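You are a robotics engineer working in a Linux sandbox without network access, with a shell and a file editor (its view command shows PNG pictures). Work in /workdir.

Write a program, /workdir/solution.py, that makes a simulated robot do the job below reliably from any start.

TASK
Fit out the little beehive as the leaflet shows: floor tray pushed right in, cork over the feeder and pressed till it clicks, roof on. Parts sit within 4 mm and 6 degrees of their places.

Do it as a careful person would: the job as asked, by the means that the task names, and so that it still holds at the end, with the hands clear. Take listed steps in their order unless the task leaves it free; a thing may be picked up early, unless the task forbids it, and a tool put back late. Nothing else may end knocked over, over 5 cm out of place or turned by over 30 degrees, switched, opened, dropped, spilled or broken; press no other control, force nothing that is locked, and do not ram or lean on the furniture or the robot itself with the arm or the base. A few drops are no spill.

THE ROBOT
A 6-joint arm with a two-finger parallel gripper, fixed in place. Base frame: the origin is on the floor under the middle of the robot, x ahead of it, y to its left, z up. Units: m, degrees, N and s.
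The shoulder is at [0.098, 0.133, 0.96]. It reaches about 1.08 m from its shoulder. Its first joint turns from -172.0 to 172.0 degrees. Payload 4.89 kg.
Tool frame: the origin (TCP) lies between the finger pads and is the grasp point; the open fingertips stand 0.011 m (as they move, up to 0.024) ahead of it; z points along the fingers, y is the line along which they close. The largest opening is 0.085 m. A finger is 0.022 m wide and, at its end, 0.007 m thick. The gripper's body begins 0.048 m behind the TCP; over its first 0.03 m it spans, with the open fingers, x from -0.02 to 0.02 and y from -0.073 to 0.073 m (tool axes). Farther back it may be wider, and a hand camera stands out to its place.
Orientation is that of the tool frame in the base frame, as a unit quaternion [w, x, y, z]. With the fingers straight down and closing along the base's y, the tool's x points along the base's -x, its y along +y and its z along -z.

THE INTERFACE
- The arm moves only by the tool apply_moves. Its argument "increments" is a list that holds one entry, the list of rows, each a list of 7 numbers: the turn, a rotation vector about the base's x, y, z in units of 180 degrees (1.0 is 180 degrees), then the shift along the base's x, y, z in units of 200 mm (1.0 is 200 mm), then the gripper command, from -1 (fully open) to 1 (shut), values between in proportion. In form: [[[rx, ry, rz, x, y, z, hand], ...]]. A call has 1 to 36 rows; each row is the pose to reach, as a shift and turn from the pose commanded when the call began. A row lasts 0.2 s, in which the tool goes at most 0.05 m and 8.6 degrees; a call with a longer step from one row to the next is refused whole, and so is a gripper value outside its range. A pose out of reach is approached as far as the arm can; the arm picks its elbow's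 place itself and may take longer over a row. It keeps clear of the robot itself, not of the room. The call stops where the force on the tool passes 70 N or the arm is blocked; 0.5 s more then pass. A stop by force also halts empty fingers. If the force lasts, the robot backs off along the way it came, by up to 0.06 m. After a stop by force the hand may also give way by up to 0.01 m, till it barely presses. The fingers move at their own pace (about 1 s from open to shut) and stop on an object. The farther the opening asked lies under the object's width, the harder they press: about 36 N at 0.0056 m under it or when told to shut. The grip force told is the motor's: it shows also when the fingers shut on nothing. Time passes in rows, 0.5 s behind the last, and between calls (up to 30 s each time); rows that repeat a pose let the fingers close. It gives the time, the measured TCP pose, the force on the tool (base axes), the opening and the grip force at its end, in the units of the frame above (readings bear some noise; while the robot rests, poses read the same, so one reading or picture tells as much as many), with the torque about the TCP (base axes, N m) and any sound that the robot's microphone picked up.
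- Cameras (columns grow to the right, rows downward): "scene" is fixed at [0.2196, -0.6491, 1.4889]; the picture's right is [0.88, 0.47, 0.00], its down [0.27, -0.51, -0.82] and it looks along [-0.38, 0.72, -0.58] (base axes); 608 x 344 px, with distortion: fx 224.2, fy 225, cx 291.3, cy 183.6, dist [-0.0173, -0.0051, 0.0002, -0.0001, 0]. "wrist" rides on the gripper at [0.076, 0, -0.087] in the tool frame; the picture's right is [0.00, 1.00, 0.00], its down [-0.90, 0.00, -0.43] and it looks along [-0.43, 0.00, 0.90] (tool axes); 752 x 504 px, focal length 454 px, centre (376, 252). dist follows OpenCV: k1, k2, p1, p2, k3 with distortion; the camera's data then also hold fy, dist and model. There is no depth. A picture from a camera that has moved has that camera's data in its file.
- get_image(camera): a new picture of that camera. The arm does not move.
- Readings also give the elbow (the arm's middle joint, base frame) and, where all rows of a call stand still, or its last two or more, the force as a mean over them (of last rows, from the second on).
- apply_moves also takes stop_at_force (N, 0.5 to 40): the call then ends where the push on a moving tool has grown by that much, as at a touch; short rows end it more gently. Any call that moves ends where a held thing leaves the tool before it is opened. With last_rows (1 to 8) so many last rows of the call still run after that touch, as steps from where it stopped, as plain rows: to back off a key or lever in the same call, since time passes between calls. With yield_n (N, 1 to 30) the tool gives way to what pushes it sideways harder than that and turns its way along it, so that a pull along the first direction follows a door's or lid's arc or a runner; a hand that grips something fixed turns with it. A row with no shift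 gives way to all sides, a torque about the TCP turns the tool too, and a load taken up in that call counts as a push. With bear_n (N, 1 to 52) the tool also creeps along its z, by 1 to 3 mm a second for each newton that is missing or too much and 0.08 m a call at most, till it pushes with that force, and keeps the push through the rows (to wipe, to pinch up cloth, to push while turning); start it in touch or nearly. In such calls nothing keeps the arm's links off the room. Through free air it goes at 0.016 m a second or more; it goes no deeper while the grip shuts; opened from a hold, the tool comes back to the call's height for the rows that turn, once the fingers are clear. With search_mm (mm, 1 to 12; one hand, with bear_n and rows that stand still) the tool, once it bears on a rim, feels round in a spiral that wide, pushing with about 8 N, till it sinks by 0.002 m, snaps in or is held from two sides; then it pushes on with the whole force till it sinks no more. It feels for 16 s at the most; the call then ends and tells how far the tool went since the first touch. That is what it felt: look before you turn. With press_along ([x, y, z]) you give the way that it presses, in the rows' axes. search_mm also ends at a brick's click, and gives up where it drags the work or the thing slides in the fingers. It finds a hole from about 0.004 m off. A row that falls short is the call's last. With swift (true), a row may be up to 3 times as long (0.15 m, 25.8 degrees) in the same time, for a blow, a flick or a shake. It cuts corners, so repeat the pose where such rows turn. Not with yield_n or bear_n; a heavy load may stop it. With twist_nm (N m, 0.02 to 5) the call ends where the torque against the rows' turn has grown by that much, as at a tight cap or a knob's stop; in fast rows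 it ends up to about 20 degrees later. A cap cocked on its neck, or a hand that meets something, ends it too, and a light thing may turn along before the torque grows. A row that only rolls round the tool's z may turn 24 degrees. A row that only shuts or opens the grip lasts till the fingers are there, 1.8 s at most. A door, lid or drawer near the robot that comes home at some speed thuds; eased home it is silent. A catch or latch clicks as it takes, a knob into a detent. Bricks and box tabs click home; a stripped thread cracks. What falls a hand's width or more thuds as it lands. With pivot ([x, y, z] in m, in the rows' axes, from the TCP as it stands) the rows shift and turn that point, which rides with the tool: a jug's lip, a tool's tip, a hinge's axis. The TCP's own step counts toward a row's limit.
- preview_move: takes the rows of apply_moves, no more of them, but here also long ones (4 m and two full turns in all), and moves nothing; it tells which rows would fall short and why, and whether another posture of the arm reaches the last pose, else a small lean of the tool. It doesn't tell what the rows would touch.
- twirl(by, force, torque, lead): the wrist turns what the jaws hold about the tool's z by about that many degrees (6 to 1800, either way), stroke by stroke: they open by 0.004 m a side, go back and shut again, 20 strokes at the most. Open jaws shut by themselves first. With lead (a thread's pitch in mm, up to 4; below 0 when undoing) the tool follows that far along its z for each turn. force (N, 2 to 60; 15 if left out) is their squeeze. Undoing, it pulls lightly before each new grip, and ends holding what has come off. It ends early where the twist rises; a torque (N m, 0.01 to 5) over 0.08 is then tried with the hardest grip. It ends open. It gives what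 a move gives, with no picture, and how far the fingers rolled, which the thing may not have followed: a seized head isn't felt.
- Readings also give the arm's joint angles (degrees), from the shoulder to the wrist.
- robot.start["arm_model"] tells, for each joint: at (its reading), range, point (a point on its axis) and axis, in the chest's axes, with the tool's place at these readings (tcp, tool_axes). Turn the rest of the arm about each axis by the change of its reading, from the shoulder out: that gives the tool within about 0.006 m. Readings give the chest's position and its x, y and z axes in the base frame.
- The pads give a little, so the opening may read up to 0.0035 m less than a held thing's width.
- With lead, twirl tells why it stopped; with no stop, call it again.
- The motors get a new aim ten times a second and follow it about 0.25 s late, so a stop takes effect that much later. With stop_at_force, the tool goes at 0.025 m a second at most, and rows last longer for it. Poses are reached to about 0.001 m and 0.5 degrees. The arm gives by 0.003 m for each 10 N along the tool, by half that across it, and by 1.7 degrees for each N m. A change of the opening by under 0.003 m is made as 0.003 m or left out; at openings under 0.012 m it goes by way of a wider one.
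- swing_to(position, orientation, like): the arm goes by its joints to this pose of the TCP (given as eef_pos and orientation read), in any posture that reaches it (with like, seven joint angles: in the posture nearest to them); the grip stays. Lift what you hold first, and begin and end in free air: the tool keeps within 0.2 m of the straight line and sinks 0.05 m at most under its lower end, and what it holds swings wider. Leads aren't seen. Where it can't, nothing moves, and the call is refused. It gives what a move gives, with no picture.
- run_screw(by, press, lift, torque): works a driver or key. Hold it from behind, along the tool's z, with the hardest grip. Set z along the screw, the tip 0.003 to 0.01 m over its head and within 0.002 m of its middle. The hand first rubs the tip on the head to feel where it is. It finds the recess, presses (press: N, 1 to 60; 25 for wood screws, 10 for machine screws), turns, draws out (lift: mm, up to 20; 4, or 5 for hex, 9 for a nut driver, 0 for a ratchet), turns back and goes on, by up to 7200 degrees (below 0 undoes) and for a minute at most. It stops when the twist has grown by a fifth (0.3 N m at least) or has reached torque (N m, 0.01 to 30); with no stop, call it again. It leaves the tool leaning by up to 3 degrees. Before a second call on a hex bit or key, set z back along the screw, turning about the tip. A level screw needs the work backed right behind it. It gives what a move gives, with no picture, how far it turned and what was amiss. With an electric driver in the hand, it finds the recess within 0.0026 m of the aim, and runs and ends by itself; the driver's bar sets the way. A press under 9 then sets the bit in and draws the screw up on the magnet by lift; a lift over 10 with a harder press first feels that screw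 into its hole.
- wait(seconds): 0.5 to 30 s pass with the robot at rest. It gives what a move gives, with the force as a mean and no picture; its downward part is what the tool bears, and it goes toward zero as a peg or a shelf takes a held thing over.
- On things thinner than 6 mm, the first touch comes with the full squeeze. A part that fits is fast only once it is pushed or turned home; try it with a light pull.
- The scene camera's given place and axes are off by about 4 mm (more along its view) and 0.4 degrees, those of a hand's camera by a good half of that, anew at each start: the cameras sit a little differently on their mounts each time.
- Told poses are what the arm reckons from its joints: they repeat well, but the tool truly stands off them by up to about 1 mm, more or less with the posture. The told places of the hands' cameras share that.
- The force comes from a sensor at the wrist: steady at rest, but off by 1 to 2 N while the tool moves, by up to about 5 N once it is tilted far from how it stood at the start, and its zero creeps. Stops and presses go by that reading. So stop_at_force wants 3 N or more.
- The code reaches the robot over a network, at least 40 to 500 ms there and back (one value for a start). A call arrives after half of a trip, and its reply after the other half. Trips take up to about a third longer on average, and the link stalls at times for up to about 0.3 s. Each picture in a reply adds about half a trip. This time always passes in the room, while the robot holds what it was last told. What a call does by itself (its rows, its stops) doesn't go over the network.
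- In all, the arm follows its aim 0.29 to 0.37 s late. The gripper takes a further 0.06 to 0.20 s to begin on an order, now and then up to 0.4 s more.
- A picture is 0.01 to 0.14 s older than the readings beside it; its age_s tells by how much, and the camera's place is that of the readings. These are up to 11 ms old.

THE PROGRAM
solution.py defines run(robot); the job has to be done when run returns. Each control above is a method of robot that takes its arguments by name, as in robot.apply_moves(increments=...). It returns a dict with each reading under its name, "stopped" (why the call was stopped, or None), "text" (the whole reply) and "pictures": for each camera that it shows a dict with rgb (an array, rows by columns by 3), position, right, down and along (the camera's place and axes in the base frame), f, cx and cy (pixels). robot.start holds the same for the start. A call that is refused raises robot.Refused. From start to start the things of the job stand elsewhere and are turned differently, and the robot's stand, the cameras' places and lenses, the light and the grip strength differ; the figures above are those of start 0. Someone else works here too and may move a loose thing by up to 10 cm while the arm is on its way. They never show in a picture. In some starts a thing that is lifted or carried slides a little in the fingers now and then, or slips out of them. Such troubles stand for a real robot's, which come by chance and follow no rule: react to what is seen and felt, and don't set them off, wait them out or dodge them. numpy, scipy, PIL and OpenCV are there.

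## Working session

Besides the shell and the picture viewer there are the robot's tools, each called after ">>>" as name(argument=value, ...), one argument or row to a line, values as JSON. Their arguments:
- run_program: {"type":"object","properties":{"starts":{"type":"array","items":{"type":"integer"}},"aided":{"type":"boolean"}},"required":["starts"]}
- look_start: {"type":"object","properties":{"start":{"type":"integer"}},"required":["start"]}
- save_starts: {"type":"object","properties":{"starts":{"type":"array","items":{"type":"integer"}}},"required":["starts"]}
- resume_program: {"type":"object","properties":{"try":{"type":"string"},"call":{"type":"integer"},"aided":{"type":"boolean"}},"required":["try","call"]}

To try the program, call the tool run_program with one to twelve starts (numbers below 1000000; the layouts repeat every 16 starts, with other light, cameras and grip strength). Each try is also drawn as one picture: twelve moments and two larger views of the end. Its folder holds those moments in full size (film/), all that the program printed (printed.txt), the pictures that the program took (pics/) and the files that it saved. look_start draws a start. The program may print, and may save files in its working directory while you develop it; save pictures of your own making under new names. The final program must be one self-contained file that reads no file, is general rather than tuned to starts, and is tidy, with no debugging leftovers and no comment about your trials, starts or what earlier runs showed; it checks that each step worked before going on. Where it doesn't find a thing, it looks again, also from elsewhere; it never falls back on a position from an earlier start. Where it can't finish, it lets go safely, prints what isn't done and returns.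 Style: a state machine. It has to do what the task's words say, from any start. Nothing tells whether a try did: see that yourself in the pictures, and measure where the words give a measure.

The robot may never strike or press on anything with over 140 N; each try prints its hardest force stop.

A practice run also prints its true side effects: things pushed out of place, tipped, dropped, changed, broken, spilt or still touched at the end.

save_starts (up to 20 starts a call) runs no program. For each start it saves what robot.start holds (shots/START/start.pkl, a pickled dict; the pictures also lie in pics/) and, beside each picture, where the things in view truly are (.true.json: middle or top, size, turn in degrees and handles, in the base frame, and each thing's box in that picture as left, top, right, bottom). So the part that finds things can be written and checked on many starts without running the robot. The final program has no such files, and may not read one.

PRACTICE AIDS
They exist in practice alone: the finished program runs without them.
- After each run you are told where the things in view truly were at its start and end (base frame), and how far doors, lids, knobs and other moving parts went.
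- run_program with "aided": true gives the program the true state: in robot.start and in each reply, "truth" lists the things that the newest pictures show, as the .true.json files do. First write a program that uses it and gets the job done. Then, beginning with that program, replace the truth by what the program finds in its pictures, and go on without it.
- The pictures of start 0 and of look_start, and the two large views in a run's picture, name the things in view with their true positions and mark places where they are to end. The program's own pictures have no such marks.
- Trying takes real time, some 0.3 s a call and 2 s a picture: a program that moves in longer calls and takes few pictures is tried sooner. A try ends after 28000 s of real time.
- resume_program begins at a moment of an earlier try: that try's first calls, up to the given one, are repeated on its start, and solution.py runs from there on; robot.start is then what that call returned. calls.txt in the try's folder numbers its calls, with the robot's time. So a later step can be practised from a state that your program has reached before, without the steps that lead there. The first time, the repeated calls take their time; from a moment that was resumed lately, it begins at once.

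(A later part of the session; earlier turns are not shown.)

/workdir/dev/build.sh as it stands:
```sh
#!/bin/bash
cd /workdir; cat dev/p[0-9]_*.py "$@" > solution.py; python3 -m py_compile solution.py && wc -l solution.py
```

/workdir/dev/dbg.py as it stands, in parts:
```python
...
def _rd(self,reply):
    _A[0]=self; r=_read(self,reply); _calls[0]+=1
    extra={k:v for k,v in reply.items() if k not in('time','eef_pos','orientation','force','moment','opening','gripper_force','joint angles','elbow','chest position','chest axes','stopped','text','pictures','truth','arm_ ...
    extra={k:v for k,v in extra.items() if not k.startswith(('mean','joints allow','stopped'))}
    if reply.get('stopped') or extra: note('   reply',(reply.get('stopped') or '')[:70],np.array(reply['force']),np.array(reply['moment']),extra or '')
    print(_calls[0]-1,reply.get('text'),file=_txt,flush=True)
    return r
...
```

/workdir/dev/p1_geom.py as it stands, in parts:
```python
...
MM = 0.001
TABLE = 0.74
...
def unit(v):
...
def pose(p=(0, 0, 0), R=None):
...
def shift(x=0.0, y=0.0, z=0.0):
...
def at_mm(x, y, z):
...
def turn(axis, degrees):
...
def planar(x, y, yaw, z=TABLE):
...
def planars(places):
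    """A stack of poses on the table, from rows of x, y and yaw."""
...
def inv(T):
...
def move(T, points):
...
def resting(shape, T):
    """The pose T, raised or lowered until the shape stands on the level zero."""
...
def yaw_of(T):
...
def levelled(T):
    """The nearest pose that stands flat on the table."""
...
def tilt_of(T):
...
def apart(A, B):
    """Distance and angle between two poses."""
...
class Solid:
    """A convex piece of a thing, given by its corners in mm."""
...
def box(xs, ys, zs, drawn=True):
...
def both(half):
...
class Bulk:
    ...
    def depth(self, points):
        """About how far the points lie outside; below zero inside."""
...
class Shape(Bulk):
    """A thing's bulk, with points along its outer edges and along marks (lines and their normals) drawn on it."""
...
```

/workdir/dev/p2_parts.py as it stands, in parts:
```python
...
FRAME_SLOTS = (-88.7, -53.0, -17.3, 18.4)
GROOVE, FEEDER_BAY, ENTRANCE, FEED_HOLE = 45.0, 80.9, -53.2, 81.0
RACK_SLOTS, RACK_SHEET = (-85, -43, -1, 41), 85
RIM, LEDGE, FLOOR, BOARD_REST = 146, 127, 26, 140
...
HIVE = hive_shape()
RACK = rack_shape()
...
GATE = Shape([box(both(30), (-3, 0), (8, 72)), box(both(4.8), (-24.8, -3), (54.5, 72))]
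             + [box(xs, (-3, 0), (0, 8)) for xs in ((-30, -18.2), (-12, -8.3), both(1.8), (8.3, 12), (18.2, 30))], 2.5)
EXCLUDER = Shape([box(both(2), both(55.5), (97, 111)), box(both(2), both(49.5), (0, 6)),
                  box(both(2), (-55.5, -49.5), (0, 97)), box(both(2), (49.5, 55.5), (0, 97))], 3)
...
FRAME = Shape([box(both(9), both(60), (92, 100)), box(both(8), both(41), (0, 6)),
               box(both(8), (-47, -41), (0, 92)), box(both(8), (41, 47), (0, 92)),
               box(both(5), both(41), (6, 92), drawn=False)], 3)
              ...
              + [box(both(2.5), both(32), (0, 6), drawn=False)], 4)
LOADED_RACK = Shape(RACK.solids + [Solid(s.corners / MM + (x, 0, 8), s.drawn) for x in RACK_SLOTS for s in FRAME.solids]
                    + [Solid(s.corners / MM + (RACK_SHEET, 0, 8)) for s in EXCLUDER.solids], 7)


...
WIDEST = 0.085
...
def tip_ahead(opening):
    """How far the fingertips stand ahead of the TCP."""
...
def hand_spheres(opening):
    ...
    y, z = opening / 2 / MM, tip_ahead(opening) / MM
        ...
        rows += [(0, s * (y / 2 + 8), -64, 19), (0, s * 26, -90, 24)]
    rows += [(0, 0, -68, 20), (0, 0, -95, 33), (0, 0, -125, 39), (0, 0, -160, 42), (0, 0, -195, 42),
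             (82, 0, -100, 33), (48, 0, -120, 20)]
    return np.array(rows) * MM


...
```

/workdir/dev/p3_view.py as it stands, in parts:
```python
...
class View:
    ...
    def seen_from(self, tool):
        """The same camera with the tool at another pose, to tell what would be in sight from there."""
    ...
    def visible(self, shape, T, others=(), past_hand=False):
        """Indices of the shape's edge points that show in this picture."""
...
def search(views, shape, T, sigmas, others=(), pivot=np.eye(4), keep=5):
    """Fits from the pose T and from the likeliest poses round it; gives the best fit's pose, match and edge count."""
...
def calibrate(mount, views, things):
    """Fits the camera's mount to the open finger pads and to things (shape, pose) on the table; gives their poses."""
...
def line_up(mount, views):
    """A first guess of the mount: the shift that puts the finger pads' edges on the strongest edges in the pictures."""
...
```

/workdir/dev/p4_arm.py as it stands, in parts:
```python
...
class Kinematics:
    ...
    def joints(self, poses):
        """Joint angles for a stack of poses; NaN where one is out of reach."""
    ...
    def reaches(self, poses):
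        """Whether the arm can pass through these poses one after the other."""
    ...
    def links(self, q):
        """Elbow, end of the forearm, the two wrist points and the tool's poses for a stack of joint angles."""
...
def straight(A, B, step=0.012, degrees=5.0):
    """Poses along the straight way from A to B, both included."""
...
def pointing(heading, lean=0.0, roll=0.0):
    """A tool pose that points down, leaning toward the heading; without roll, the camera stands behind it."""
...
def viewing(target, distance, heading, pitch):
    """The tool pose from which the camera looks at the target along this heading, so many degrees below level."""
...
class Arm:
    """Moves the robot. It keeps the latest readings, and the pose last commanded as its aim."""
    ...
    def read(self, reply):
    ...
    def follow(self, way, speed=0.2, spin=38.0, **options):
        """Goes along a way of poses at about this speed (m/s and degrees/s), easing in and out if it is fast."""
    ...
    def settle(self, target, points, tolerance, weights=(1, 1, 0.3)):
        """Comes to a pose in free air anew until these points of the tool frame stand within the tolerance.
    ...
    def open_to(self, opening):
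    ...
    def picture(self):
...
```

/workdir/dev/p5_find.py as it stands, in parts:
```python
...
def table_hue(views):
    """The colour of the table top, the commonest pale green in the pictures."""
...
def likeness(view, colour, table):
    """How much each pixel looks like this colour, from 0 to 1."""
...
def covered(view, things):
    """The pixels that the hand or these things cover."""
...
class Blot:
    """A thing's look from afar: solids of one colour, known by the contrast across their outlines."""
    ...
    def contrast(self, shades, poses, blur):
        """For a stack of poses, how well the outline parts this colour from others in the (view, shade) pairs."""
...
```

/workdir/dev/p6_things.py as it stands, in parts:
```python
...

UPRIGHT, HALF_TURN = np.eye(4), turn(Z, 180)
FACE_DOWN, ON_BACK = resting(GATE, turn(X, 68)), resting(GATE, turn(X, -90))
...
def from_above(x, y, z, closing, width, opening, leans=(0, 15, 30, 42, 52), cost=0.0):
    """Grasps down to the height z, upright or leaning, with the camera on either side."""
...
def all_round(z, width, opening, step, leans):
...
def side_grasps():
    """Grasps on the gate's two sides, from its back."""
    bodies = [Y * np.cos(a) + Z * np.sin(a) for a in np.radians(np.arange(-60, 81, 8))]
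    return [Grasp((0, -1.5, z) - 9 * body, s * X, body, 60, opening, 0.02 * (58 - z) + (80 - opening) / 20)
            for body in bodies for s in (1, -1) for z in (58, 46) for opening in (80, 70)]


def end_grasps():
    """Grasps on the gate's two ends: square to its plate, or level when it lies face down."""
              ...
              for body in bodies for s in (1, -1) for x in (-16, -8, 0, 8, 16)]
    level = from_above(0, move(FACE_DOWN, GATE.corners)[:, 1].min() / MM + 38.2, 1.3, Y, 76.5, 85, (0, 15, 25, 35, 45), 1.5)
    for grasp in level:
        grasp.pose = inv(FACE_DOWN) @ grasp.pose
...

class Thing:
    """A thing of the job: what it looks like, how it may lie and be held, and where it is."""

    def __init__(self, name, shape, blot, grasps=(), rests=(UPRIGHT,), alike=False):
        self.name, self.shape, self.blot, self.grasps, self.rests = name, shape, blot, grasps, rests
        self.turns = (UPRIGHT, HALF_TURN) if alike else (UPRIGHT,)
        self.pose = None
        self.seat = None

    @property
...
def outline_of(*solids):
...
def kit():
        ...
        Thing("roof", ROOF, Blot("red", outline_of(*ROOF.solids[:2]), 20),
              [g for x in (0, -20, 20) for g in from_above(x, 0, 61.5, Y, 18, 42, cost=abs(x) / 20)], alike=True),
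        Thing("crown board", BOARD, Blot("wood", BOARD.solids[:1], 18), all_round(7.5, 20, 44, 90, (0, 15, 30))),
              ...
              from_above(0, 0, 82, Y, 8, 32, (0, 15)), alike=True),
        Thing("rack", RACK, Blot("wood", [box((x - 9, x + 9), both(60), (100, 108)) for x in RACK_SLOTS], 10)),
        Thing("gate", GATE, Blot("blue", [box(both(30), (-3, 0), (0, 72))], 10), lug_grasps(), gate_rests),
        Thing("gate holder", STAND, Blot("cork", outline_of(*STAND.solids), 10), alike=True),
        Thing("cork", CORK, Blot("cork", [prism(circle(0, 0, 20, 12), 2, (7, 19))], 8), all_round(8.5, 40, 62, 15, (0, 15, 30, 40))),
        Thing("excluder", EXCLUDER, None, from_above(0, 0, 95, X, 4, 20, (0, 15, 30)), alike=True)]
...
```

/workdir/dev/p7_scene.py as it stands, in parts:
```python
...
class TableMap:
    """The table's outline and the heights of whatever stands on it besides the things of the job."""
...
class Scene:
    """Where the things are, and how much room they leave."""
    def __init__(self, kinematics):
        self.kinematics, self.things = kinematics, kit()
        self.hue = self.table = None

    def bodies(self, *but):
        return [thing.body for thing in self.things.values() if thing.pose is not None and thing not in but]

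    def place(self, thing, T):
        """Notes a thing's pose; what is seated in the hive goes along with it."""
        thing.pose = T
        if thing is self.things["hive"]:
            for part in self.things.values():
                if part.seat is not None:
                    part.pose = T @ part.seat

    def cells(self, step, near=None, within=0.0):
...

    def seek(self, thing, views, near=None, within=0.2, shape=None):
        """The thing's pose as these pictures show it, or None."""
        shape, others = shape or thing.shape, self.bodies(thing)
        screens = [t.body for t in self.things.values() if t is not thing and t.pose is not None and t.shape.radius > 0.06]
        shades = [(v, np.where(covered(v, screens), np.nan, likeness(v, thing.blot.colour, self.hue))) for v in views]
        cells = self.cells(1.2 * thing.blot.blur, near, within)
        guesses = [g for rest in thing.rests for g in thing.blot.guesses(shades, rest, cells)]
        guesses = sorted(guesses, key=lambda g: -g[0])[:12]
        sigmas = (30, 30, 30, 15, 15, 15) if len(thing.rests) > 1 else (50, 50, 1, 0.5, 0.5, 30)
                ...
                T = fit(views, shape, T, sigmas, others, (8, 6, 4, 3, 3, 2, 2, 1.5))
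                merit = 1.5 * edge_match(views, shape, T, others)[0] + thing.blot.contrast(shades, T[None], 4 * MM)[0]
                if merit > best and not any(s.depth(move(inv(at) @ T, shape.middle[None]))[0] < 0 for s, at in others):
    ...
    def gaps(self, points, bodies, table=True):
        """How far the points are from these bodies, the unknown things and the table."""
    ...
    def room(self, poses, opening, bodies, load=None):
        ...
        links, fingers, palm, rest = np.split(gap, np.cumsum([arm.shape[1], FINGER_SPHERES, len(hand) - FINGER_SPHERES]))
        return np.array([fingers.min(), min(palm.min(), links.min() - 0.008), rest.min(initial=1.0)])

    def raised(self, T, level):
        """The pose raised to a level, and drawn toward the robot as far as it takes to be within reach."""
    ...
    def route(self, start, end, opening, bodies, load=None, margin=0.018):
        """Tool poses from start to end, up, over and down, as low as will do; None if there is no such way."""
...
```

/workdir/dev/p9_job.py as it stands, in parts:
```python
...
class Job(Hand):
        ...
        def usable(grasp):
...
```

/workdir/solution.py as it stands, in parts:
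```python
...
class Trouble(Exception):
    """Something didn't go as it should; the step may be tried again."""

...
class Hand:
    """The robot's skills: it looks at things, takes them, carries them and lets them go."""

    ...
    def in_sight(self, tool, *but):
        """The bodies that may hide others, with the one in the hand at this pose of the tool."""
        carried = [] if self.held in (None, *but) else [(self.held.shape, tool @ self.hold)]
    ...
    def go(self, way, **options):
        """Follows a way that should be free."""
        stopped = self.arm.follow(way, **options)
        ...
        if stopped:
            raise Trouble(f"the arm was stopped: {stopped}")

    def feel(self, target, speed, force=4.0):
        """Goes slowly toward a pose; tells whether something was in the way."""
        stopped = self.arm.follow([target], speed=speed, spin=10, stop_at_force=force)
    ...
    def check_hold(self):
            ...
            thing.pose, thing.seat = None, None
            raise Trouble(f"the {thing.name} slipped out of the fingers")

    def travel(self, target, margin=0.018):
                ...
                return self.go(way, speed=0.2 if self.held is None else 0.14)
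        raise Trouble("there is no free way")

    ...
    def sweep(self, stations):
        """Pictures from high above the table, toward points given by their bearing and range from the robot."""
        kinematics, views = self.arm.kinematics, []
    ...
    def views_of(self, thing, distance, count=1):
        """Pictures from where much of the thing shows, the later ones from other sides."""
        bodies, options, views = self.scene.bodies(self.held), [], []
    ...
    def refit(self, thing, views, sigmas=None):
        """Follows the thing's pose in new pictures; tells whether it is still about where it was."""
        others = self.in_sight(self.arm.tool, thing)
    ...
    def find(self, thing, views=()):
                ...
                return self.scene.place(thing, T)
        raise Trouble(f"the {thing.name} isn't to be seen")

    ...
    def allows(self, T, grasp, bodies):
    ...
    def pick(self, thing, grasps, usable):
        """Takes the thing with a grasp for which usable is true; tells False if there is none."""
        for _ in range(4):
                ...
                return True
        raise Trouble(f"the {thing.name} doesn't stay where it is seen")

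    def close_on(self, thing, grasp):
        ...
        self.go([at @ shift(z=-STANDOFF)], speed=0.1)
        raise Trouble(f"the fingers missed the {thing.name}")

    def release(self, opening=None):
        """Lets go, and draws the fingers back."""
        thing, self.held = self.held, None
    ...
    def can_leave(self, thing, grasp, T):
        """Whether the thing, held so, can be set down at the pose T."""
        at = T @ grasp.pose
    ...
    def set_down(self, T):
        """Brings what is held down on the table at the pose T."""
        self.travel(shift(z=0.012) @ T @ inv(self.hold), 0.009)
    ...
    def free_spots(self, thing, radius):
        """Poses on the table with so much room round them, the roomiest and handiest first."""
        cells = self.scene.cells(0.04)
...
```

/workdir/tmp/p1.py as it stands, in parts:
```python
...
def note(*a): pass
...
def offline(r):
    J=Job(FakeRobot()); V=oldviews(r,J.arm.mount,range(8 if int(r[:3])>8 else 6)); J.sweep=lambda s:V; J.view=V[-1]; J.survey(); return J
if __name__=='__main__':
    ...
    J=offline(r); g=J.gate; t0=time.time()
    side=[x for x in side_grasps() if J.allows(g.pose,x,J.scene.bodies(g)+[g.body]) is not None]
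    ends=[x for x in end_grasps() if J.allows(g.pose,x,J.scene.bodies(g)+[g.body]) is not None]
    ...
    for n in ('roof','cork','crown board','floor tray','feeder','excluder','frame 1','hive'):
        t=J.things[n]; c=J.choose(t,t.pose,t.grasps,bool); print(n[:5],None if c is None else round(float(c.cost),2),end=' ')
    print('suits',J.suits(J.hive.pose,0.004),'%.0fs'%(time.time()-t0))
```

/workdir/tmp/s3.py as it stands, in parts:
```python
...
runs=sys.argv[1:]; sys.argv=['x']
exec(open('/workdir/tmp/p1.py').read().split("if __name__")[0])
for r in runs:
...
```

```bash
cd /workdir; python3 - <<'E'
def sub(f,a,b):
    s=open(f).read(); assert a in s,(f,a); open(f,'w').write(s.replace(a,b))
# things: holders, finer gate grasps
sub('dev/p6_things.py','''        self.pose = None
        self.seat = None
''','''        self.pose = self.holder = self.seat = None
        self.lost, self.haunts = False, []
''')
sub('dev/p6_things.py','''    def __init__(self, name, shape, blot, grasps=(), rests=(UPRIGHT,), alike=False):
        self.name, self.shape, self.blot, self.grasps, self.rests = name, shape, blot, grasps, rests
        self.turns = (UPRIGHT, HALF_TURN) if alike else (UPRIGHT,)
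''','''    def __init__(self, name, shape, blot, grasps=(), rests=(UPRIGHT,), alike=1):
        self.name, self.shape, self.blot, self.grasps, self.rests = name, shape, blot, grasps, rests
        self.turns = [turn(Z, 360 * i / alike) for i in range(alike)]
''')
s=open('dev/p6_things.py').read().replace('alike=True','alike=2').replace('UPRIGHT, HALF_TURN = np.eye(4), turn(Z, 180)','UPRIGHT = np.eye(4)')
s=s.replace('''all_round(8.5, 40, 62, 15, (0, 15, 30, 40))),''','''
              all_round(8.5, 40, 62, 15, (0, 15, 25, 32, 40)), alike=12),''').replace('''8), 
''','''8),
''')
s=s.replace('''Thing("rack", RACK, Blot("wood", [box((x - 9, x + 9), both(60), (100, 108)) for x in RACK_SLOTS], 10)),''','''Thing("rack", RACK, None),''')
s=s.replace("np.radians(np.arange(-60, 81, 8))]","np.radians(np.r_[-24:12:4, 12:81:8])]").replace("0.02 * (58 - z) + (80 - opening) / 20)","0.02 * abs(58 - z) + (80 - opening) / 20)").replace("for z in (58, 46) for","for z in (58, 46, 66) for")
s=s.replace('''    level = from_above(0, move(FACE_DOWN, GATE.corners)[:, 1].min() / MM + 38.2, 1.3, Y, 76.5, 85, (0, 15, 25, 35, 45), 1.5)
''','''    middle = move(FACE_DOWN, GATE.corners)[:, 1].min() / MM + 38
    level = [g for x in (0, -6, 6) for g in from_above(x, middle, 1.3, Y, 76, 85, (0, 15, 22, 28, 32, 36, 42), 1.5 + abs(x) / 30)]
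''')
open('dev/p6_things.py','w').write(s)
sub('dev/p2_parts.py','''LOADED_RACK = Shape(RACK.solids + [Solid(s.corners / MM + (x, 0, 8), s.drawn) for x in RACK_SLOTS for s in FRAME.solids]
                    + [Solid(s.corners / MM + (RACK_SHEET, 0, 8)) for s in EXCLUDER.solids], 7)
''','')
sub('dev/p2_parts.py','(0, 0, -195, 42),\n','(0, 0, -195, 42), (0, 0, -260, 43),\n')
sub('dev/p7_scene.py','min(palm.min(), links.min() - 0.008)','min(palm.min(), links.min())')
sub('dev/p7_scene.py','''        self.hue = self.table = None
''','''        self.hue = self.table = None
        racked = [(f"frame {i + 1}", x) for i, x in enumerate(RACK_SLOTS)] + [("excluder", RACK_SHEET)]
        for name, x in racked:
            self.things[name].holder, self.things[name].seat = self.things["rack"], at_mm(x, 0, 8)

    def contents(self, holder):
        return [thing for thing in self.things.values() if thing.holder is holder]
''')
sub('dev/p7_scene.py','''        """Notes a thing's pose; what is seated in the hive goes along with it."""
        thing.pose = T
        if thing is self.things["hive"]:
            for part in self.things.values():
                if part.seat is not None:
                    part.pose = T @ part.seat
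''','''        """Notes a thing's pose; what sits in it goes along."""
        thing.pose, thing.lost = T, False
        for part in self.contents(thing):
            part.pose = T @ part.seat
''')
sub('dev/p7_scene.py','''    def seek(self, thing, views, near=None, within=0.2, shape=None):
        """The thing's pose as these pictures show it, or None."""
        shape, others = shape or thing.shape, self.bodies(thing)
        screens = [t.body for t in self.things.values() if t is not thing and t.pose is not None and t.shape.radius > 0.06]
        shades = [(v, np.where(covered(v, screens), np.nan, likeness(v, thing.blot.colour, self.hue))) for v in views]
        cells = self.cells(1.2 * thing.blot.blur, near, within)
        guesses = [g for rest in thing.rests for g in thing.blot.guesses(shades, rest, cells)]
''','''    def looks(self, thing):
        """The shape and the blot by which a thing is known; the rack is known by what stands in it."""
        if thing.name != "rack":
            return thing.shape, thing.blot
        parts = [[Solid(move(t.seat, s.corners) / MM, s.drawn) for s in t.shape.solids] for t in self.contents(thing)]
        bars = [solids[0] for t, solids in zip(self.contents(thing), parts) if t.shape is FRAME]
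        return Shape(sum(parts, RACK.solids), 7), Blot("wood", bars or outline_of(*RACK.solids), 10)

    def seek(self, thing, views, near=None, within=0.2):
        """The thing's pose as these pictures show it, or None."""
        (shape, blot), others = self.looks(thing), self.bodies(thing, *self.contents(thing))
        screens = [(s, at) for s, at in others if s.radius > 0.06]
        shades = [(v, np.where(covered(v, screens), np.nan, likeness(v, blot.colour, self.hue))) for v in views]
        cells = self.cells(1.2 * blot.blur, near, within)
        guesses = [g for rest in thing.rests for g in blot.guesses(shades, rest, cells)]
''')
sub('dev/p7_scene.py','+ thing.blot.contrast(','+ blot.contrast(')
E
cat > dev/p8_skills.py <<'E'


# ---------------------------------------------------------------- looking, taking and setting down

class Trouble(Exception):
    """Something didn't go as it should; the step may be tried again."""


STANDOFF = 0.09
SNUG = np.array([0.5, 5, 2]) * MM
IN_HAND = np.array([5, 0.6, 5, 1, 6, 1])
SURVEY = [(b, 1.0, 0.58, 55) for b in (-14, 12, 38, 64)] + [(b, 0.6, 0.5, 74) for b in (72, 46, 20, -6)]
SECOND_SURVEY = [(b, 0.85, 0.48, 72) for b in (-28, -3, 22, 47, 72)] + [(b, 0.48, 0.45, 85) for b in (60, 25, -10)]


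class Hand:
    """The robot's skills: it looks at things, takes them, carries them and lets them go."""

    def __init__(self, robot):
        self.arm = Arm(robot)
        self.scene = Scene(self.arm.kinematics)
        self.view = None
        self.held = self.hold = self.grasp = None

    @property
    def load(self):
        return None if self.held is None else (self.held.shape, self.hold)

    def in_sight(self, tool, *but):
        """The bodies that may hide others, with the one in the hand at this pose of the tool."""
        carried = [] if self.held in (None, *but) else [(self.held.shape, tool @ self.hold)]
        return self.scene.bodies(self.held, *but) + carried

    # moving

    def go(self, way, **options):
        """Follows a way that should be free."""
        stopped = self.arm.follow(way, **options)
        self.check_hold()
        if stopped:
            raise Trouble(f"the arm was stopped: {stopped}")

    def feel(self, target, speed, force=4.0):
        """Goes slowly toward a pose; tells whether something was in the way."""
        stopped = self.arm.follow([target], speed=speed, spin=10, stop_at_force=force)
        self.check_hold()
        return bool(stopped)

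    def check_hold(self):
        if self.held is not None and (self.arm.emptied or self.arm.opening < max(0.6 * self.grasp.width - MM, 0.8 * MM)):
            thing, self.held = self.held, None
            T = self.arm.tool @ self.hold
            thing.pose, thing.lost = shift(z=TABLE) @ resting(thing.shape, T), True
            raise Trouble(f"the {thing.name} slipped out of the fingers")

    def travel(self, target):
        """Goes to a pose by a way round the things, with as much room to spare as there is."""
        bodies = self.scene.bodies(self.held)
        for margin in (0.05 if self.held is None else 0.025, 0.016, 0.007):
            way = self.scene.route(self.arm.aim, target, self.arm.opening, bodies, self.load, margin)
            if way is not None:
                return self.go(way, speed=0.2 if self.held is None else 0.14)
        raise Trouble("there is no free way")

    def lift(self, height):
        self.go([self.scene.raised(self.arm.aim, self.arm.aim[2, 3] + height)], speed=0.05)

    # looking

    def look(self):
        self.view = self.arm.picture()
        return self.view

    def sweep(self, stations):
        """Pictures from high above the table, toward points given by their bearing and range from the robot."""
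        kinematics, views = self.arm.kinematics, []
        for bearing, reach, distance, pitch in stations:
            target = viewing(move(planar(*kinematics.shoulder[:2], bearing), (reach, 0, 0)), distance, bearing, pitch)
            if self.scene.table is None:
                self.go(kinematics.links(np.linspace(*kinematics.joints([self.arm.aim, target]), 30))[-1])
            else:
                self.travel(target)
            if self.held is None:
                self.arm.open_to(WIDEST)
            views.append(self.look())
        return views

    def views_of(self, thing, distance, count=1):
        """Pictures from where much of the thing shows, the later ones from other sides."""
        bodies, options, views = self.scene.bodies(self.held), [], []
        now, opening = self.arm.kinematics.joints(self.arm.aim)[0], WIDEST if self.held is None else self.arm.opening
        for heading, pitch, extra in itertools.product(range(0, 360, 30), (85, 65, 50, 38), (0, 0.08)):
            T = viewing(thing.middle, distance + extra, heading, pitch)
            if self.scene.room([T], opening, bodies, self.load).min() > 0.025:
                shown = len(self.view.seen_from(T).visible(*thing.body, self.in_sight(T, thing)))
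                effort = np.abs(self.arm.kinematics.joints(T)[0] - now).max() / 700 + 2 * extra + abs(pitch - 65) / 150
                options.append(((shown + 1) * (1 - effort), T))
        while options and len(views) < count:
            T = max(options, key=lambda o: o[0])[1]
            options = [o for o in options if apart(o[1], T)[1] > 70]
            self.travel(T)
            if self.held is None:
                self.arm.open_to(WIDEST)
            views.append(self.look())
        return views

    def refit(self, thing, views, start=None, sigmas=None):
        """Follows the thing's pose in new pictures; tells whether it is still about where it was."""
        T = thing.pose if start is None else start
        if sigmas is None and abs(T[2, 3] - TABLE) < 2.5 * MM and tilt_of(T) < 2:
            T, sigmas = levelled(T), (8, 8, 0.3, 0.03, 0.03, 5)
        others = self.in_sight(self.arm.tool, thing)
        T, match, count = search(views, thing.shape, T, sigmas or (6, 6, 6, 3, 3, 3), others)
        note("refit", thing, T, match, count)
        if match < 0.55 or count < 20:
            return False
        self.scene.place(thing, T)
        return True

    def spot(self, thing, views, near):
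        """Tries to make out a thing in these pictures: in its holder, where it has been or was bound, or elsewhere."""
        if thing.holder is not None:
            return (self.refit(thing.holder, views) or self.spot(thing.holder, views, near)) and self.refit(thing, views)
        if any(self.refit(thing, views, T) for T in thing.haunts):
            return True
        T = self.scene.seek(thing, views, near) if self.scene.looks(thing)[1] is not None else None
        if T is not None:
            self.scene.place(thing, T)
        return T is not None

    def find(self, thing):
        """Looks for a thing that isn't where it was: round its last place, then all over the table."""
        near = thing.middle
        if not (self.spot(thing, self.views_of(thing, 0.38, 2), near)
                or any(self.spot(thing, self.sweep(stations), None) for stations in (SURVEY, SECOND_SURVEY))):
            raise Trouble(f"the {thing.name} isn't to be seen")
        note("found", thing, thing.pose)

    def verify(self, thing, views):
        """Makes sure of a thing's pose; tells whether these pictures were enough."""
        if self.refit(thing, views):
            return True
        self.find(thing)
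        return False

    def check_load(self):
        """Measures in a new picture how the thing sits in the fingers."""
        thing, view = self.held, self.look()
        pivot = inv(self.hold) @ shift(z=0.015)
        for sigmas in (IN_HAND, 3 * IN_HAND):
            T, match, count = search([view], thing.shape, view.tool @ self.hold, sigmas, (), pivot)
            note("hold", thing, T, match, count, inv(pivot) @ inv(self.hold) @ inv(view.tool) @ T @ pivot)
            if match > 0.5:
                self.hold = inv(view.tool) @ T
                return

    # taking and setting down

    def way_in(self, T, grasp, bodies):
        """How the open hand can come to this grasp of a thing at T: from what offset, with what room; or None."""
        at = T @ grasp.pose
        if (self.arm.kinematics.reaches([at]) and (self.scene.room([at], grasp.opening, bodies) > SNUG).all()
                and self.scene.room([at], grasp.width + 2 * MM, bodies[:-1])[0] > 0):
            along = -at[:3, 2]
            over = self.scene.raised(at, at[2, 3] + 0.07)[:3, 3] - at[:3, 3]
            for back in (STANDOFF * along, (STANDOFF * along + over) / 2, over):
                room = self.scene.room(straight(shift(*back) @ at, at), grasp.opening, bodies)
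                if (room > SNUG).all() and abs(back @ at[:3, 1]) < 0.03:
                    return back, room
        return None

    def choose(self, thing, T, grasps, usable=bool):
        """The best grasp that the thing allows at the pose T and for which usable is true, and the offset to come from."""
        bodies = self.scene.bodies(thing, *self.scene.contents(thing)) + [(thing.shape, T)]
        now, options = self.arm.kinematics.joints(self.arm.aim)[0], []
        for grasp in grasps:
            way = self.way_in(T, grasp, bodies)
            if way is not None:
                q = self.arm.kinematics.joints(T @ grasp.pose)[0]
                cramped = max(0.0, 1 - way[1][1] / 0.02) / 2 + max(0.0, 1 - q[2] / 30) / 2
                options.append((grasp.cost + cramped + np.nan_to_num(np.abs(q - now).max()) / 900, grasp, way[0]))
        return next((o[1:] for o in sorted(options, key=lambda o: o[0]) if usable(o[1])), None)

    def pick(self, thing, grasps, usable):
        """Takes the thing with a grasp for which usable is true; tells False if there is none."""
        if thing.lost:
            self.find(thing)
        for _ in range(5):
            choice, before = self.choose(thing, thing.pose, grasps, usable), thing.pose
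            if choice is None:
                return False
            grasp, back = choice
            note("grasp", thing, grasp.pose, grasp.cost, back)
            self.travel(shift(*back) @ thing.pose @ grasp.pose)
            self.arm.open_to(grasp.opening)
            if self.verify(thing, [self.look()]) and np.all(np.less(apart(before, thing.pose), (5 * MM, 5))):
                self.close_on(thing, grasp, back)
                return True
        raise Trouble(f"the {thing.name} doesn't stay where it is seen")

    def close_on(self, thing, grasp, back):
        at = thing.pose @ grasp.pose
        near = shift(*(0.032 * unit(back))) @ at
        self.go([near], speed=0.1)
        self.arm.settle(near, [(0, 0, 0.03)], 0.7 * MM, (1, 1, 1))
        _, match, count = search([self.look()], *thing.body, (1.5,) * 6, self.scene.bodies(thing), keep=0)
        note("near", match, count)
        if (match > 0.45 or count < 20) and not self.feel(at, 0.02, 6):
            self.arm.open_to(0.0)
            note("grip", thing, self.arm.opening, self.arm.reply["gripper_force"], self.arm.force)
            if max(grasp.width - 4.5 * MM, 0.8 * MM) < self.arm.opening < grasp.width + 5 * MM:
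                self.held, self.grasp, self.hold = thing, grasp, inv(self.arm.tool) @ thing.pose
                thing.holder, thing.haunts, self.arm.emptied = None, [thing.pose], False
                return
            self.arm.open_to(grasp.opening)
        thing.lost = True
        self.go([shift(*back) @ at], speed=0.1)
        raise Trouble(f"the fingers missed the {thing.name}")

    def release(self, opening=None):
        """Lets go, and draws the fingers back."""
        thing, self.held = self.held, None
        self.scene.place(thing, self.arm.tool @ self.hold)
        self.arm.open_to(opening or self.grasp.opening)
        self.go([self.arm.aim @ shift(z=-0.03), self.scene.raised(self.arm.aim @ shift(z=-STANDOFF), 0)], speed=0.08)
        thing.haunts = [thing.pose]

    def can_leave(self, thing, grasp, T):
        """Whether the thing, held so, can be set down at the pose T."""
        at = T @ grasp.pose
        way = [shift(z=0.03) @ at, shift(z=MM) @ at, at @ shift(z=-0.04), at @ shift(z=-STANDOFF)]
        bodies = self.scene.bodies(thing, *self.scene.contents(thing))
        return bool((self.scene.room(way, grasp.opening, bodies) > SNUG + (0, 6 * MM, 0)).all())

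    def set_down(self, T):
        """Brings what is held down on the table at the pose T."""
        self.travel(shift(z=0.012) @ T @ inv(self.hold))
        self.feel(shift(z=-4 * MM) @ T @ inv(self.hold), 0.008)

    def free_spots(self, thing, radius):
        """Poses on the table with so much room round them, the roomiest and handiest first."""
        cells = self.scene.cells(0.04)
        points = np.c_[cells, np.full(len(cells), TABLE + 0.003)]
        room = np.minimum(self.scene.gaps(points, self.scene.bodies(thing), table=False), self.scene.table.margin(points) - 0.01)
        reach = np.linalg.norm(cells - self.arm.kinematics.shoulder[:2], axis=1)
        cost = np.abs(reach - 0.62) - 4 * np.minimum(room, radius + 0.05) + 0.1 * np.linalg.norm(points - thing.middle, axis=1)
        chosen = []
        for i in np.argsort(cost):
            if room[i] > radius and reach[i] < 0.85 and all(np.linalg.norm(cells[i] - c) > 0.07 for c in chosen):
                chosen.append(cells[i])
        return [planar(*cell, yaw) for cell in chosen[:8] for yaw in range(0, 360, 30)]
E
grep -h -i "leav\|left the\|slip" runs/*/replies.txt | head -3; sed -n 1,12p runs/013_start1/replies.txt | cut -c1-420 | tail -6
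```

```text
gripper_force: 0.0
joint angles: [21.5, 9.9, 0.0, 84.0, 93.9, 89.9, 21.5]
elbow: [0.125, 0.033, 1.379]
chest position: [0.0, 0.0001, 0.96]
chest axes: [[1.0, 0.0002, 0.0], [-0.0002, 1.0, 0.0], [0.0, 0.0, 1.0]]
1 time: 4.3
```

```bash
cd /workdir; python3 - <<'E'
def sub(f,a,b):
    s=open(f).read(); assert a in s,(f,a); open(f,'w').write(s.replace(a,b))
sub('dev/p8_skills.py','(self.arm.emptied or self.arm.opening < max(0.6 * self.grasp.width - MM, 0.8 * MM))','self.arm.opening < max(0.6 * self.grasp.width - MM, 0.8 * MM)')
sub('dev/p8_skills.py','thing.holder, thing.haunts, self.arm.emptied = None, [thing.pose], False','thing.holder, thing.haunts = None, [thing.pose]')
E
cat > dev/p9_job.py <<'E'


# ---------------------------------------------------------------- the job

class Fitting:
    """How a part goes down into the hive (mm).

    Its seat, where it comes from, the heights over the seat at which it may catch, the points of it that have to be
    in line and how closely, and how far it may stand proud.
    """

    def __init__(self, seat, above, catches, points, tolerance, proud=2.5):
        self.seat, self.above, self.catches = seat, at_mm(*above), catches
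        self.points, self.tolerance, self.proud = np.array(points) * MM, tolerance * MM, proud * MM

    def stations(self, seat):
        return [self.above @ seat, at_mm(0, 0, max(self.catches) + 5) @ seat, seat]


FITTINGS = {
    "gate": Fitting(at_mm(ENTRANCE, -68.3, FLOOR) @ turn(X, 0.8), (0, -14, 48), (40,), [(-30, 0, 0), (30, 0, 0)], 0.35),
    "excluder": Fitting(at_mm(GROOVE, 0, FLOOR), (0, 0, 132), (120, 113.5, 101), [(0, -55, 0), (0, 55, 0)], 0.35),
    "feeder": Fitting(at_mm(FEEDER_BAY, 0, FLOOR), (0, 0, 132), (120, 113.5, 101), [(0, -55, 0), (0, 55, 0)], 0.5),
    **{f"frame {i + 1}": Fitting(at_mm(x, 0, 35), (0, 0, 123), (111, 19, 12.5), [(0, -60, 92), (0, 60, 92)], 0.45)
       for i, x in enumerate(FRAME_SLOTS[::-1])},
    "crown board": Fitting(at_mm(0, 0, BOARD_REST), (0, 0, 20), (6,), [(-115, 0, 0), (115, 0, 0)], 0.45),
    "cork": Fitting(at_mm(FEED_HOLE, 0, BOARD_REST - 1), (0, 0, 25), (7,), [(0, 0, 0)], 0.4, 5.5),
    "roof": Fitting(at_mm(0, 0, 121), (0, 0, 55), (25,), [(-120, 0, 0), (120, 0, 0)], 0.55)}
TRAY_HOME, TRAY_LET_GO, TRAY_OUTSIDE = at_mm(-23.5, 0, 8), at_mm(-93, 0, 11), at_mm(-239, 0, 12)
NUDGES = [(0, 0), (0, 0), (0.7, 0.4), (-0.7, -0.4), (0.7, -0.8), (-0.7, 0.8)]


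class Job(Hand):
    """The leaflet's steps. Each state's method tells whether its step is done, and is entered anew until it is."""

    def __init__(self, robot):
        super().__init__(robot)
        self.things = self.scene.things
        self.hive, self.tray, self.gate, self.cork = (self.things[name] for name in ("hive", "floor tray", "gate", "cork"))

    def survey(self):
        scene, mount, views = self.scene, self.arm.mount, []
        for stations in (SURVEY, SECOND_SURVEY):
            views += self.sweep(stations)
            if scene.hue is None:
                scene.hue = table_hue(views)
                line_up(mount, views)
                calibrate(mount, views, [])
            for thing in self.things.values():
                if thing.name == "rack":
                    large = [t for t in self.things.values() if t.pose is not None and t.shape.radius > 0.08 and t.holder is None]
                    for t, T in zip(large, calibrate(mount, views, [t.body for t in large])):
                        scene.place(t, T)
                if thing.pose is None and thing.holder is None and (T := scene.seek(thing, views)) is not None:
                    scene.place(thing, T)
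            missing = [t.name for t in self.things.values() if t.pose is None and t.grasps]
            if not missing:
                scene.table = TableMap(views, scene.hue, scene.bodies())
                return True
        raise Trouble(f"not to be seen: {', '.join(missing)}")

    # the hive's place

    def fits(self, thing, grasp, stations, H, but=(), spare=0.0):
        """Whether the thing, held so, can go through these poses in the frame H of the hive."""
        way = [T @ grasp.pose for a, b in zip(stations, stations[1:]) for T in straight(H @ a, H @ b, 0.02)]
        if not self.arm.kinematics.reaches(way + [way[-1] @ shift(z=-0.04)]):
            return False
        seated = [t for t in self.scene.contents(self.hive) if t is not thing]
        outside = self.scene.bodies(thing, self.hive, *seated, *but)
        inside = [(HIVE, H)] + [(t.shape, H @ t.seat) for t in seated]
        return bool((self.scene.room(way, grasp.opening, outside, (thing.shape, inv(grasp.pose))) > SNUG + (spare, spare, 0)).all()
                    and (self.scene.room(way, grasp.opening, inside) > SNUG).all())

    def pushes(self, H, spare=0.0):
        """Tool poses, in the tray's frame, with which the shut fingers can push it home."""
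        bodies = self.scene.bodies(self.tray, self.hive) + [(HIVE, H)]
        for lean, roll in itertools.product((50, 42, 58), (180, 90, -90, 0)):
            ahead = 11 * np.cos(np.radians(lean)) if roll in (0, 180) else 7 * np.cos(np.radians(lean))
            P = at_mm(-104.8 - ahead, 0, 9) @ pointing(0, lean, roll) @ shift(z=-tip_ahead(0))
            way = straight(H @ at_mm(-12, 0, 0) @ TRAY_LET_GO @ P @ shift(z=-0.04), H @ TRAY_LET_GO @ P)
            if (self.scene.room(way + straight(way[-1], H @ TRAY_HOME @ P), 0.0, bodies) > SNUG + (0, spare, 0)).all():
                yield P

    def suits(self, H, spare):
        """Whether the hive, standing at H, leaves room to put in the tray and the gate, as far as they aren't in."""
        tray, gate, fitting = self.tray, self.gate, FITTINGS["gate"]
        return ((tray.holder is self.hive
                 or any(self.fits(tray, g, [TRAY_OUTSIDE, TRAY_LET_GO], H, spare=spare) for g in tray.grasps if g.cost < 0.1)
                 and next(self.pushes(H, spare), None) is not None)
                and any(self.fits(gate, g, fitting.stations(fitting.seat), H, [tray], spare)
                        for g in gate.grasps if g.cost < 0.15 and g.pose[2, 0] < 0))

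    def place_for_hive(self):
        """The nearest pose for the hive that suits, stands clear of the rest and leaves the low parts within reach."""
        hive, scene = self.hive, self.scene
        x, y, yaw = *hive.pose[:2, 3], yaw_of(hive.pose)
        others = scene.bodies(hive, *scene.contents(hive))
        low = np.array([move(t.pose, t.grasps[0].pose[:3, 3]) for t in self.things.values()
                        if t.grasps and t.holder is None and t.shape.high[2] < 0.08]) * (1, 1, 0) + (0, 0, TABLE + 0.022)
        steps = np.arange(-0.2, 0.21, 0.02)
        places = np.array(list(itertools.product(x + steps, y + steps, yaw + np.arange(-180, 180, 15))))
        reach = np.linalg.norm(places[:, :2] - self.arm.kinematics.shoulder[:2], axis=1)
        places, reach = places[reach < 0.8], reach[reach < 0.8]
        cost = np.hypot(places[:, 0] - x, places[:, 1] - y) / 0.1 + np.abs(places[:, 2] - yaw) / 120 + np.abs(reach - 0.65) / 0.15
        rim = np.unique(np.c_[HIVE.cage[:, :2], np.full(len(HIVE.cage), 0.016)], axis=0)
        for H in planars(places[np.argsort(cost)]):
            foot = move(H, rim)
            if (scene.table.margin(foot).min() > 0.03 and scene.gaps(foot, others).min() > 0.015
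                    and HIVE.depth(move(inv(H), low)).min() > 0.06 and self.suits(H, 0.012)
                    and self.choose(hive, hive.pose, hive.grasps, lambda g: self.can_leave(hive, g, H))):
                return H
        raise Trouble("there is no place for the hive")

    def make_room(self):
        """Stands the hive where its tray slot and its front are free, and measures it and the camera's mount there."""
        hive = self.hive
        if not self.suits(hive.pose, 0.004):
            H = self.place_for_hive()
            note("hive to", H, hive.pose)
            if not self.pick(hive, hive.grasps, lambda g: self.can_leave(hive, g, H)):
                return False
            self.lift(0.012)
            self.set_down(H)
            self.release()
            self.scene.place(hive, H)
        views = self.views_of(hive, 0.3, 3)
        if not self.verify(hive, views):
            return False
        self.scene.place(hive, calibrate(self.arm.mount, views, [hive.body])[0])
        note("mount", self.arm.mount.error * np.r_[[1000] * 3, [57.3] * 3], hive.pose)
        return self.suits(hive.pose, 0.0)

    def tool_for(self, station):
        """The tool's pose with which the thing in the hand stands at this pose in the hive's frame."""
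        return self.hive.pose @ station @ inv(self.hold)

    def offset(self, seat, T):
        """Where the pose T lies from a seat in the hive."""
        return inv(seat) @ inv(self.hive.pose) @ T

    def hover(self, station):
        """Brings what is held to a pose by the hive, and makes sure there of the hive and of the hold."""
        hive = self.hive
        for _ in range(4):
            tool = self.tool_for(station)
            blind = len(self.view.seen_from(tool).visible(*hive.body, self.in_sight(tool, hive))) < 120
            if blind:
                self.verify(hive, self.views_of(hive, 0.33))
            if np.dot(apart(self.arm.aim, self.tool_for(station)), (1, MM)) > 3 * MM:
                self.travel(self.tool_for(station))
            self.check_load()
            if (blind or self.verify(hive, [self.view])) and np.dot(apart(self.arm.aim, self.tool_for(station)), (1, MM)) < 12 * MM:
                return
        raise Trouble(f"the {self.held.name} can't be brought in line")

    # the floor tray

    def insert_tray(self):
        tray, hive = self.tray, self.hive
        if self.held is not tray:
            if not self.suits(hive.pose, 0.0):
                self.make_room()
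            if not self.pick(tray, tray.grasps, lambda g: self.fits(tray, g, [TRAY_OUTSIDE, TRAY_LET_GO], hive.pose)):
                raise Trouble("the floor tray can't be taken")
            self.lift(0.03)
        for nudge in NUDGES[1:]:
            aside = at_mm(0, *nudge)
            self.hover(at_mm(-6, 0, 0) @ TRAY_OUTSIDE)
            outside = self.tool_for(aside @ TRAY_OUTSIDE)
            self.go([outside], speed=0.03)
            self.arm.settle(outside, move(self.hold, [(0.105, 0, 0), (-0.1, 0, 0)]), 0.7 * MM, (1, 1, 0.5))
            tray.haunts.append(hive.pose @ at_mm(0, 0, -3) @ TRAY_LET_GO)
            self.feel(self.tool_for(aside @ TRAY_LET_GO), 0.02)
            note("tray in", self.offset(TRAY_LET_GO, self.arm.tool @ self.hold))
            if self.offset(TRAY_LET_GO, self.arm.tool @ self.hold)[0, 3] > -4 * MM:
                self.release()
                tray.holder, tray.seat = hive, inv(hive.pose) @ tray.pose
                return True
            self.go([outside], speed=0.04)
        raise Trouble("the floor tray doesn't go into its slot")

    def push_tray(self):
        tray, hive = self.tray, self.hive
        P = next(self.pushes(hive.pose), None)
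        if P is None:
            raise Trouble("there is no room to push the floor tray")
        start = at_mm(tray.seat[0, 3] / MM - 8, 0, 11) @ P
        self.travel(hive.pose @ start @ shift(z=-0.04))
        self.arm.open_to(0)
        if not self.verify(hive, [self.look()]):
            return False
        self.go([hive.pose @ start], speed=0.06)
        self.feel(hive.pose @ at_mm(3, 0, 3) @ TRAY_HOME @ P, 0.012)
        felt = self.offset(TRAY_HOME, self.arm.tool @ inv(P))[0, 3]
        back = shift(*(-0.012 * hive.pose[:3, 0])) @ self.arm.aim
        self.go([back, back @ shift(z=-0.07)], speed=0.06)
        self.arm.open_to(WIDEST)
        tray.seat = shift(min(felt, 0)) @ TRAY_HOME
        self.verify(hive, [self.look()])
        seen = self.refit(tray, [self.view], sigmas=(6, 1, 1, 0.3, 0.3, 0.5))
        note("tray home", felt, seen, self.offset(TRAY_HOME, tray.pose))
        return (self.offset(TRAY_HOME, tray.pose)[0, 3] if seen else felt) > -1.5 * MM

    # the gate

    def turn_gate(self, usable):
        """Tips the gate onto its back, so that its lug can be taken; if need be, first lays it where that can be done."""
        gate, spots = self.gate, self.free_spots(self.gate, 0.06)
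        lugs = [g for g in gate.grasps if usable(g)]
        middle = at_mm(0, -30, 0)
        landings = list(itertools.islice((S @ middle for S in spots if self.choose(gate, S @ middle @ ON_BACK, lugs)), 30))

        @functools.cache
        def tipping(grasp):
            poses = (S @ resting(GATE, turn(X, -lean)) for lean in (32, 24, 17) for S in landings)
            return next((T for T in poses if self.can_leave(gate, grasp, T)), None)

        sides = side_grasps()
        if self.pick(gate, sides, lambda g: tipping(g) is not None):
            T = tipping(self.grasp)
            after = levelled(T) @ at_mm(0, 6, 0) @ ON_BACK
        else:
            sides = [g for g in sides if g.cost == 0 and tipping(g) is not None]
            poses = (S @ inv(middle) @ FACE_DOWN for S in spots)
            stages = list(itertools.islice((T for T in poses if self.choose(gate, T, sides)), 30))

            def stage(grasp):
                return next((T for T in stages if self.can_leave(gate, grasp, shift(z=2 * MM) @ T)), None)

            if not self.pick(gate, side_grasps() + end_grasps(), lambda g: stage(g) is not None):
                raise Trouble("the gate can't be taken")
            T = after = stage(self.grasp)
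        self.lift(0.035)
        self.check_load()
        self.set_down(T)
        self.release(WIDEST)
        gate.pose = after
        self.verify(gate, self.views_of(gate, 0.25))

    def insert_gate(self):
        gate, fitting = self.gate, FITTINGS["gate"]

        def usable(grasp):
            return self.fits(gate, grasp, fitting.stations(fitting.seat), self.hive.pose)

        if self.held is not gate:
            if not self.suits(self.hive.pose, 0.0):
                self.make_room()
            if not self.pick(gate, gate.grasps, usable):
                self.turn_gate(usable)
                return False
            self.lift(0.035)
        return self.lower(gate, fitting, fitting.seat)

    # the parts that go in from above

    def insert(self, name):
        thing, fitting = self.things[name], FITTINGS[name]
        base = self.things["crown board"].seat @ inv(FITTINGS["crown board"].seat) if thing is self.cork else UPRIGHT

        def seat_for(grasp):
            seats = sorted((base @ fitting.seat @ T for T in thing.turns), key=lambda S: self.effort(self.hive.pose @ S @ grasp.pose))
            return next((S for S in seats if self.fits(thing, grasp, fitting.stations(S), self.hive.pose)), None)

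        if self.held is not thing:
            if not self.pick(thing, thing.grasps, lambda g: seat_for(g) is not None):
                raise Trouble(f"the {thing.name} can't be taken")
            self.lift(0.04)
            self.check_load()
        seat = seat_for(self.grasp)
        if seat is None:
            raise Trouble(f"there is no room to put the {thing.name} in")
        return self.lower(thing, fitting, seat)

    def effort(self, tool):
        """How far the joints have to turn to this pose."""
        now, then = self.arm.kinematics.joints([self.arm.aim, tool])
        return np.nan_to_num(np.abs(then - now).max(), nan=360)

    def lower(self, thing, fitting, seat):
        """Lowers the thing in the hand to its seat, slowly where it could catch, lets go and checks how it sits."""
        heights = [max(fitting.catches) + 5.0]
        while heights[-1] > -3:
            heights.append(heights[-1] - (1.2 if any(-2 < heights[-1] - c < 6 for c in (*fitting.catches, 0)) else 4))
        for nudge in NUDGES:
            self.hover(fitting.above @ seat)
            thing.haunts.append(self.hive.pose @ seat)
            way = [self.tool_for(at_mm(*nudge, h) @ seat) for h in heights]
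            self.go(way[:1], speed=0.05)
            self.arm.settle(way[0], move(self.hold, fitting.points), fitting.tolerance)
            self.arm.run(way[1:], stop_at_force=4)
            self.check_hold()
            note("lowered", thing, self.offset(seat, self.arm.tool @ self.hold))
            if self.offset(seat, self.arm.tool @ self.hold)[2, 3] < fitting.proud:
                self.release()
                return self.sits(thing, seat, fitting.proud)
            self.go([way[0], self.tool_for(fitting.above @ seat)], speed=0.05)
        raise Trouble(f"the {thing.name} doesn't go in")

    def sits(self, thing, seat, proud):
        """Whether the part is seen in its seat."""
        hive = self.hive
        thing.holder, thing.seat = hive, seat
        self.scene.place(hive, hive.pose)
        views = self.views_of(thing, 0.3) if thing.shape.radius > 0.1 else [self.look()]
        self.refit(hive, views)
        seen = self.refit(thing, views, sigmas=(3, 3, 3, 3, 3, 3))
        distance, angle = apart(hive.pose @ seat, thing.pose)
        note("sits", thing, seen, self.offset(seat, thing.pose))
        if seen and distance < proud + MM and (angle < 4.5 or thing is self.cork):
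            thing.seat = inv(hive.pose) @ thing.pose
            return True
        thing.holder, thing.lost = None, not seen
        return False

    def press_cork(self):
        hive, cork = self.hive, self.cork
        top = shift(*cork.seat[:2, 3], BOARD_REST * MM + 18 * MM)
        P = min((top @ pointing(0, 0, roll) @ shift(z=-tip_ahead(0)) for roll in range(0, 360, 30)), key=lambda T: self.effort(hive.pose @ T))
        self.travel(hive.pose @ at_mm(0, 0, 50) @ P)
        if not self.verify(hive, [self.look()]):
            return False
        self.arm.open_to(0)
        self.go([hive.pose @ at_mm(0, 0, 12) @ P], speed=0.05)
        for force in (4, 12, 20, 30):
            note("press", force, self.feel(hive.pose @ at_mm(0, 0, -12) @ P, 0.005, force), self.offset(P, self.arm.tool), self.arm.force)
        self.lift(0.08)
        self.arm.open_to(WIDEST)
        self.views_of(cork, 0.2, 2)
        return True

    def inspect(self):
        self.views_of(self.hive, 0.3, 3)
        return True

    # troubles

    def recover(self):
        """Brings the hand out of touch."""
        self.arm.follow([self.scene.raised(self.arm.aim, self.arm.aim[2, 3] + 0.01)], speed=0.03)

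    def give_up(self):
        pass


STATES = [("look over the table", Job.survey), ("make room round the hive", Job.make_room),
          ("put the floor tray in", Job.insert_tray), ("push the floor tray home", Job.push_tray),
          ("put the gate in", Job.insert_gate),
          *[(f"put the {name} in", functools.partial(Job.insert, name=name)) for name in list(FITTINGS)[1:-1]],
          ("press the cork till it clicks", Job.press_cork), ("put the roof on", functools.partial(Job.insert, name="roof")),
          ("check the hive", Job.inspect)]
TRIES = 6


def run(robot):
    job, state, tries = Job(robot), 0, 0
    while state < len(STATES):
        task, enter = STATES[state]
        note("STATE", task)
        try:
            done = enter(job)
        except (Trouble, robot.Refused) as trouble:
            print(f"While trying to {task}: {trouble}.")
            note("TROUBLE", trouble)
            job.recover()
            done = False
        state, tries = (state + 1, 0) if done else (state, tries + 1)
        if tries == TRIES:
            job.give_up()
            print("Not done:", "; ".join(task for task, _ in STATES[state:]))
            return
    print("The hive is fitted out.")
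E
python3 - <<'E'
s=open('/workdir/dev/dbg.py').read()
s+='''
_init=Job.__init__
def _ji(self,robot):
    global _J
    _init(self,robot); _J=self
Job.__init__=_ji
'''
s=s.replace("    if reply.get('stopped') or extra: note('   reply',(reply.get('stopped') or '')[:70],np.array(reply['force']),np.array(reply['moment']),extra or '')",
"    st=reply.get('stopped') or ''\n    if extra or (st and 'changed by as much' not in st): note('   reply',st[:150],np.array(reply['force']),extra or '')")
open('/workdir/dev/dbg.py','w').write(s)
s=open('/workdir/tmp/p1.py').read()
s=s.replace("J.sweep=lambda s:V;","J.sweep=lambda s:V if s is SURVEY else [];").replace("J.allows(","J.way_in(").replace("round(float(c.cost),2)","round(float(c[0].cost),2)")
open('/workdir/tmp/p1.py','w').write(s)
E
dev/build.sh dev/dbg.py; export OMP_NUM_THREADS=1; (python3 tmp/p1.py 009_start0 008_start19 008_start25 008_start31 011_start1 > tmp/a.txt 2>&1 &  python3 tmp/p1.py 008_start2 008_start5 008_start22 008_start8 008_start13 > tmp/b.txt 2>&1; wait); cat tmp/a.txt tmp/b.txt
```

```text
1721 solution.py
009_start0 side [-8] ends [] 0 roof 0.0 cork 0.0 crown 0.0 floor 0.0 feede 0.0 exclu 0.0 frame 0.0 hive 0.0 suits False 2s
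008_start19 side [] ends [1.76, 1.88, 1.96, 1.99, 2.08, 2.19] 8 roof 0.52 cork 0.0 crown 0.0 floor 0.0 feede 0.0 exclu 0.0 frame 0.0 hive 0.0 suits True 1s
008_start25 side [] ends [2.26] 1 roof 0.0 cork 0.0 crown 0.0 floor 0.0 feede 0.0 exclu 0.0 frame 0.0 hive 0.0 suits True 1s
008_start31 side [-12, -8, -4, 0] ends [] 0 roof 0.91 cork 0.26 crown 0.0 floor 0.0 feede 0.0 exclu 0.0 frame 0.0 hive 0.0 suits False 1s
011_start1 side [-16, -12, -8, -4, 0, 4, 8, 12, 20] ends [1.5, 1.7, 1.76, 1.88, 1.96, 1.99, 2.06, 2.08, 2.13, 2.19, 2.23, 2.26, 2.33, 2.43] 42 roof 0.26 cork 0.44 crown 0.0 floor 0.0 feede 0.0 exclu 0.0 frame 0.0 hive 0.0 suits True 2s
008_start2 side [-24, -20, -16, -12, -8, -4, 0, 4, 8, 12, 20, 28, 36, 44, 52, 60] ends [1.76, 1.88, 1.96, 1.99, 2.06, 2.08, 2.19, 2.26] 36 roof 0.0 cork 0.0 crown 0.0 floor 0.0 feede 0.0 exclu 0.0 frame 0.0 hive 0.0 suits False 2s
008_start5 side [] ends [1.0, 1.2, 1.4] 28 roof 0.26 cork 0.0 crown 0.0 floor 0.0 feede 0.0 exclu 0.0 frame 0.0 hive 0.0 suits True 1s
008_start22 side [] ends [1.0, 1.2, 1.99, 2.06, 2.13, 2.19, 2.23, 2.26, 2.33, 2.43] 47 roof 0.26 cork 0.0 crown 0.0 floor 0.0 feede 0.0 exclu 0.0 frame 0.0 hive 0.0 suits False 2s
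008_start8 side [] ends [1.0, 1.2, 1.4, 1.88, 1.96, 1.99, 2.06, 2.08, 2.13, 2.19, 2.23, 2.26, 2.33, 2.43] 75 roof 0.0 cork 0.0 crown 0.0 floor 0.0 feede 0.0 exclu 0.0 frame 0.0 hive 0.0 suits False 2s
008_start13 side [28, 36, 44, 52, 60, 68, 76] ends [1.76, 1.88, 1.96, 1.99, 2.06, 2.08, 2.13, 2.19, 2.23, 2.26, 2.33, 2.43] 30 roof 0.0 cork 0.0 crown 0.0 floor 0.0 feede 0.0 exclu 0.0 frame 0.0 hive 0.0 suits False 2s
```

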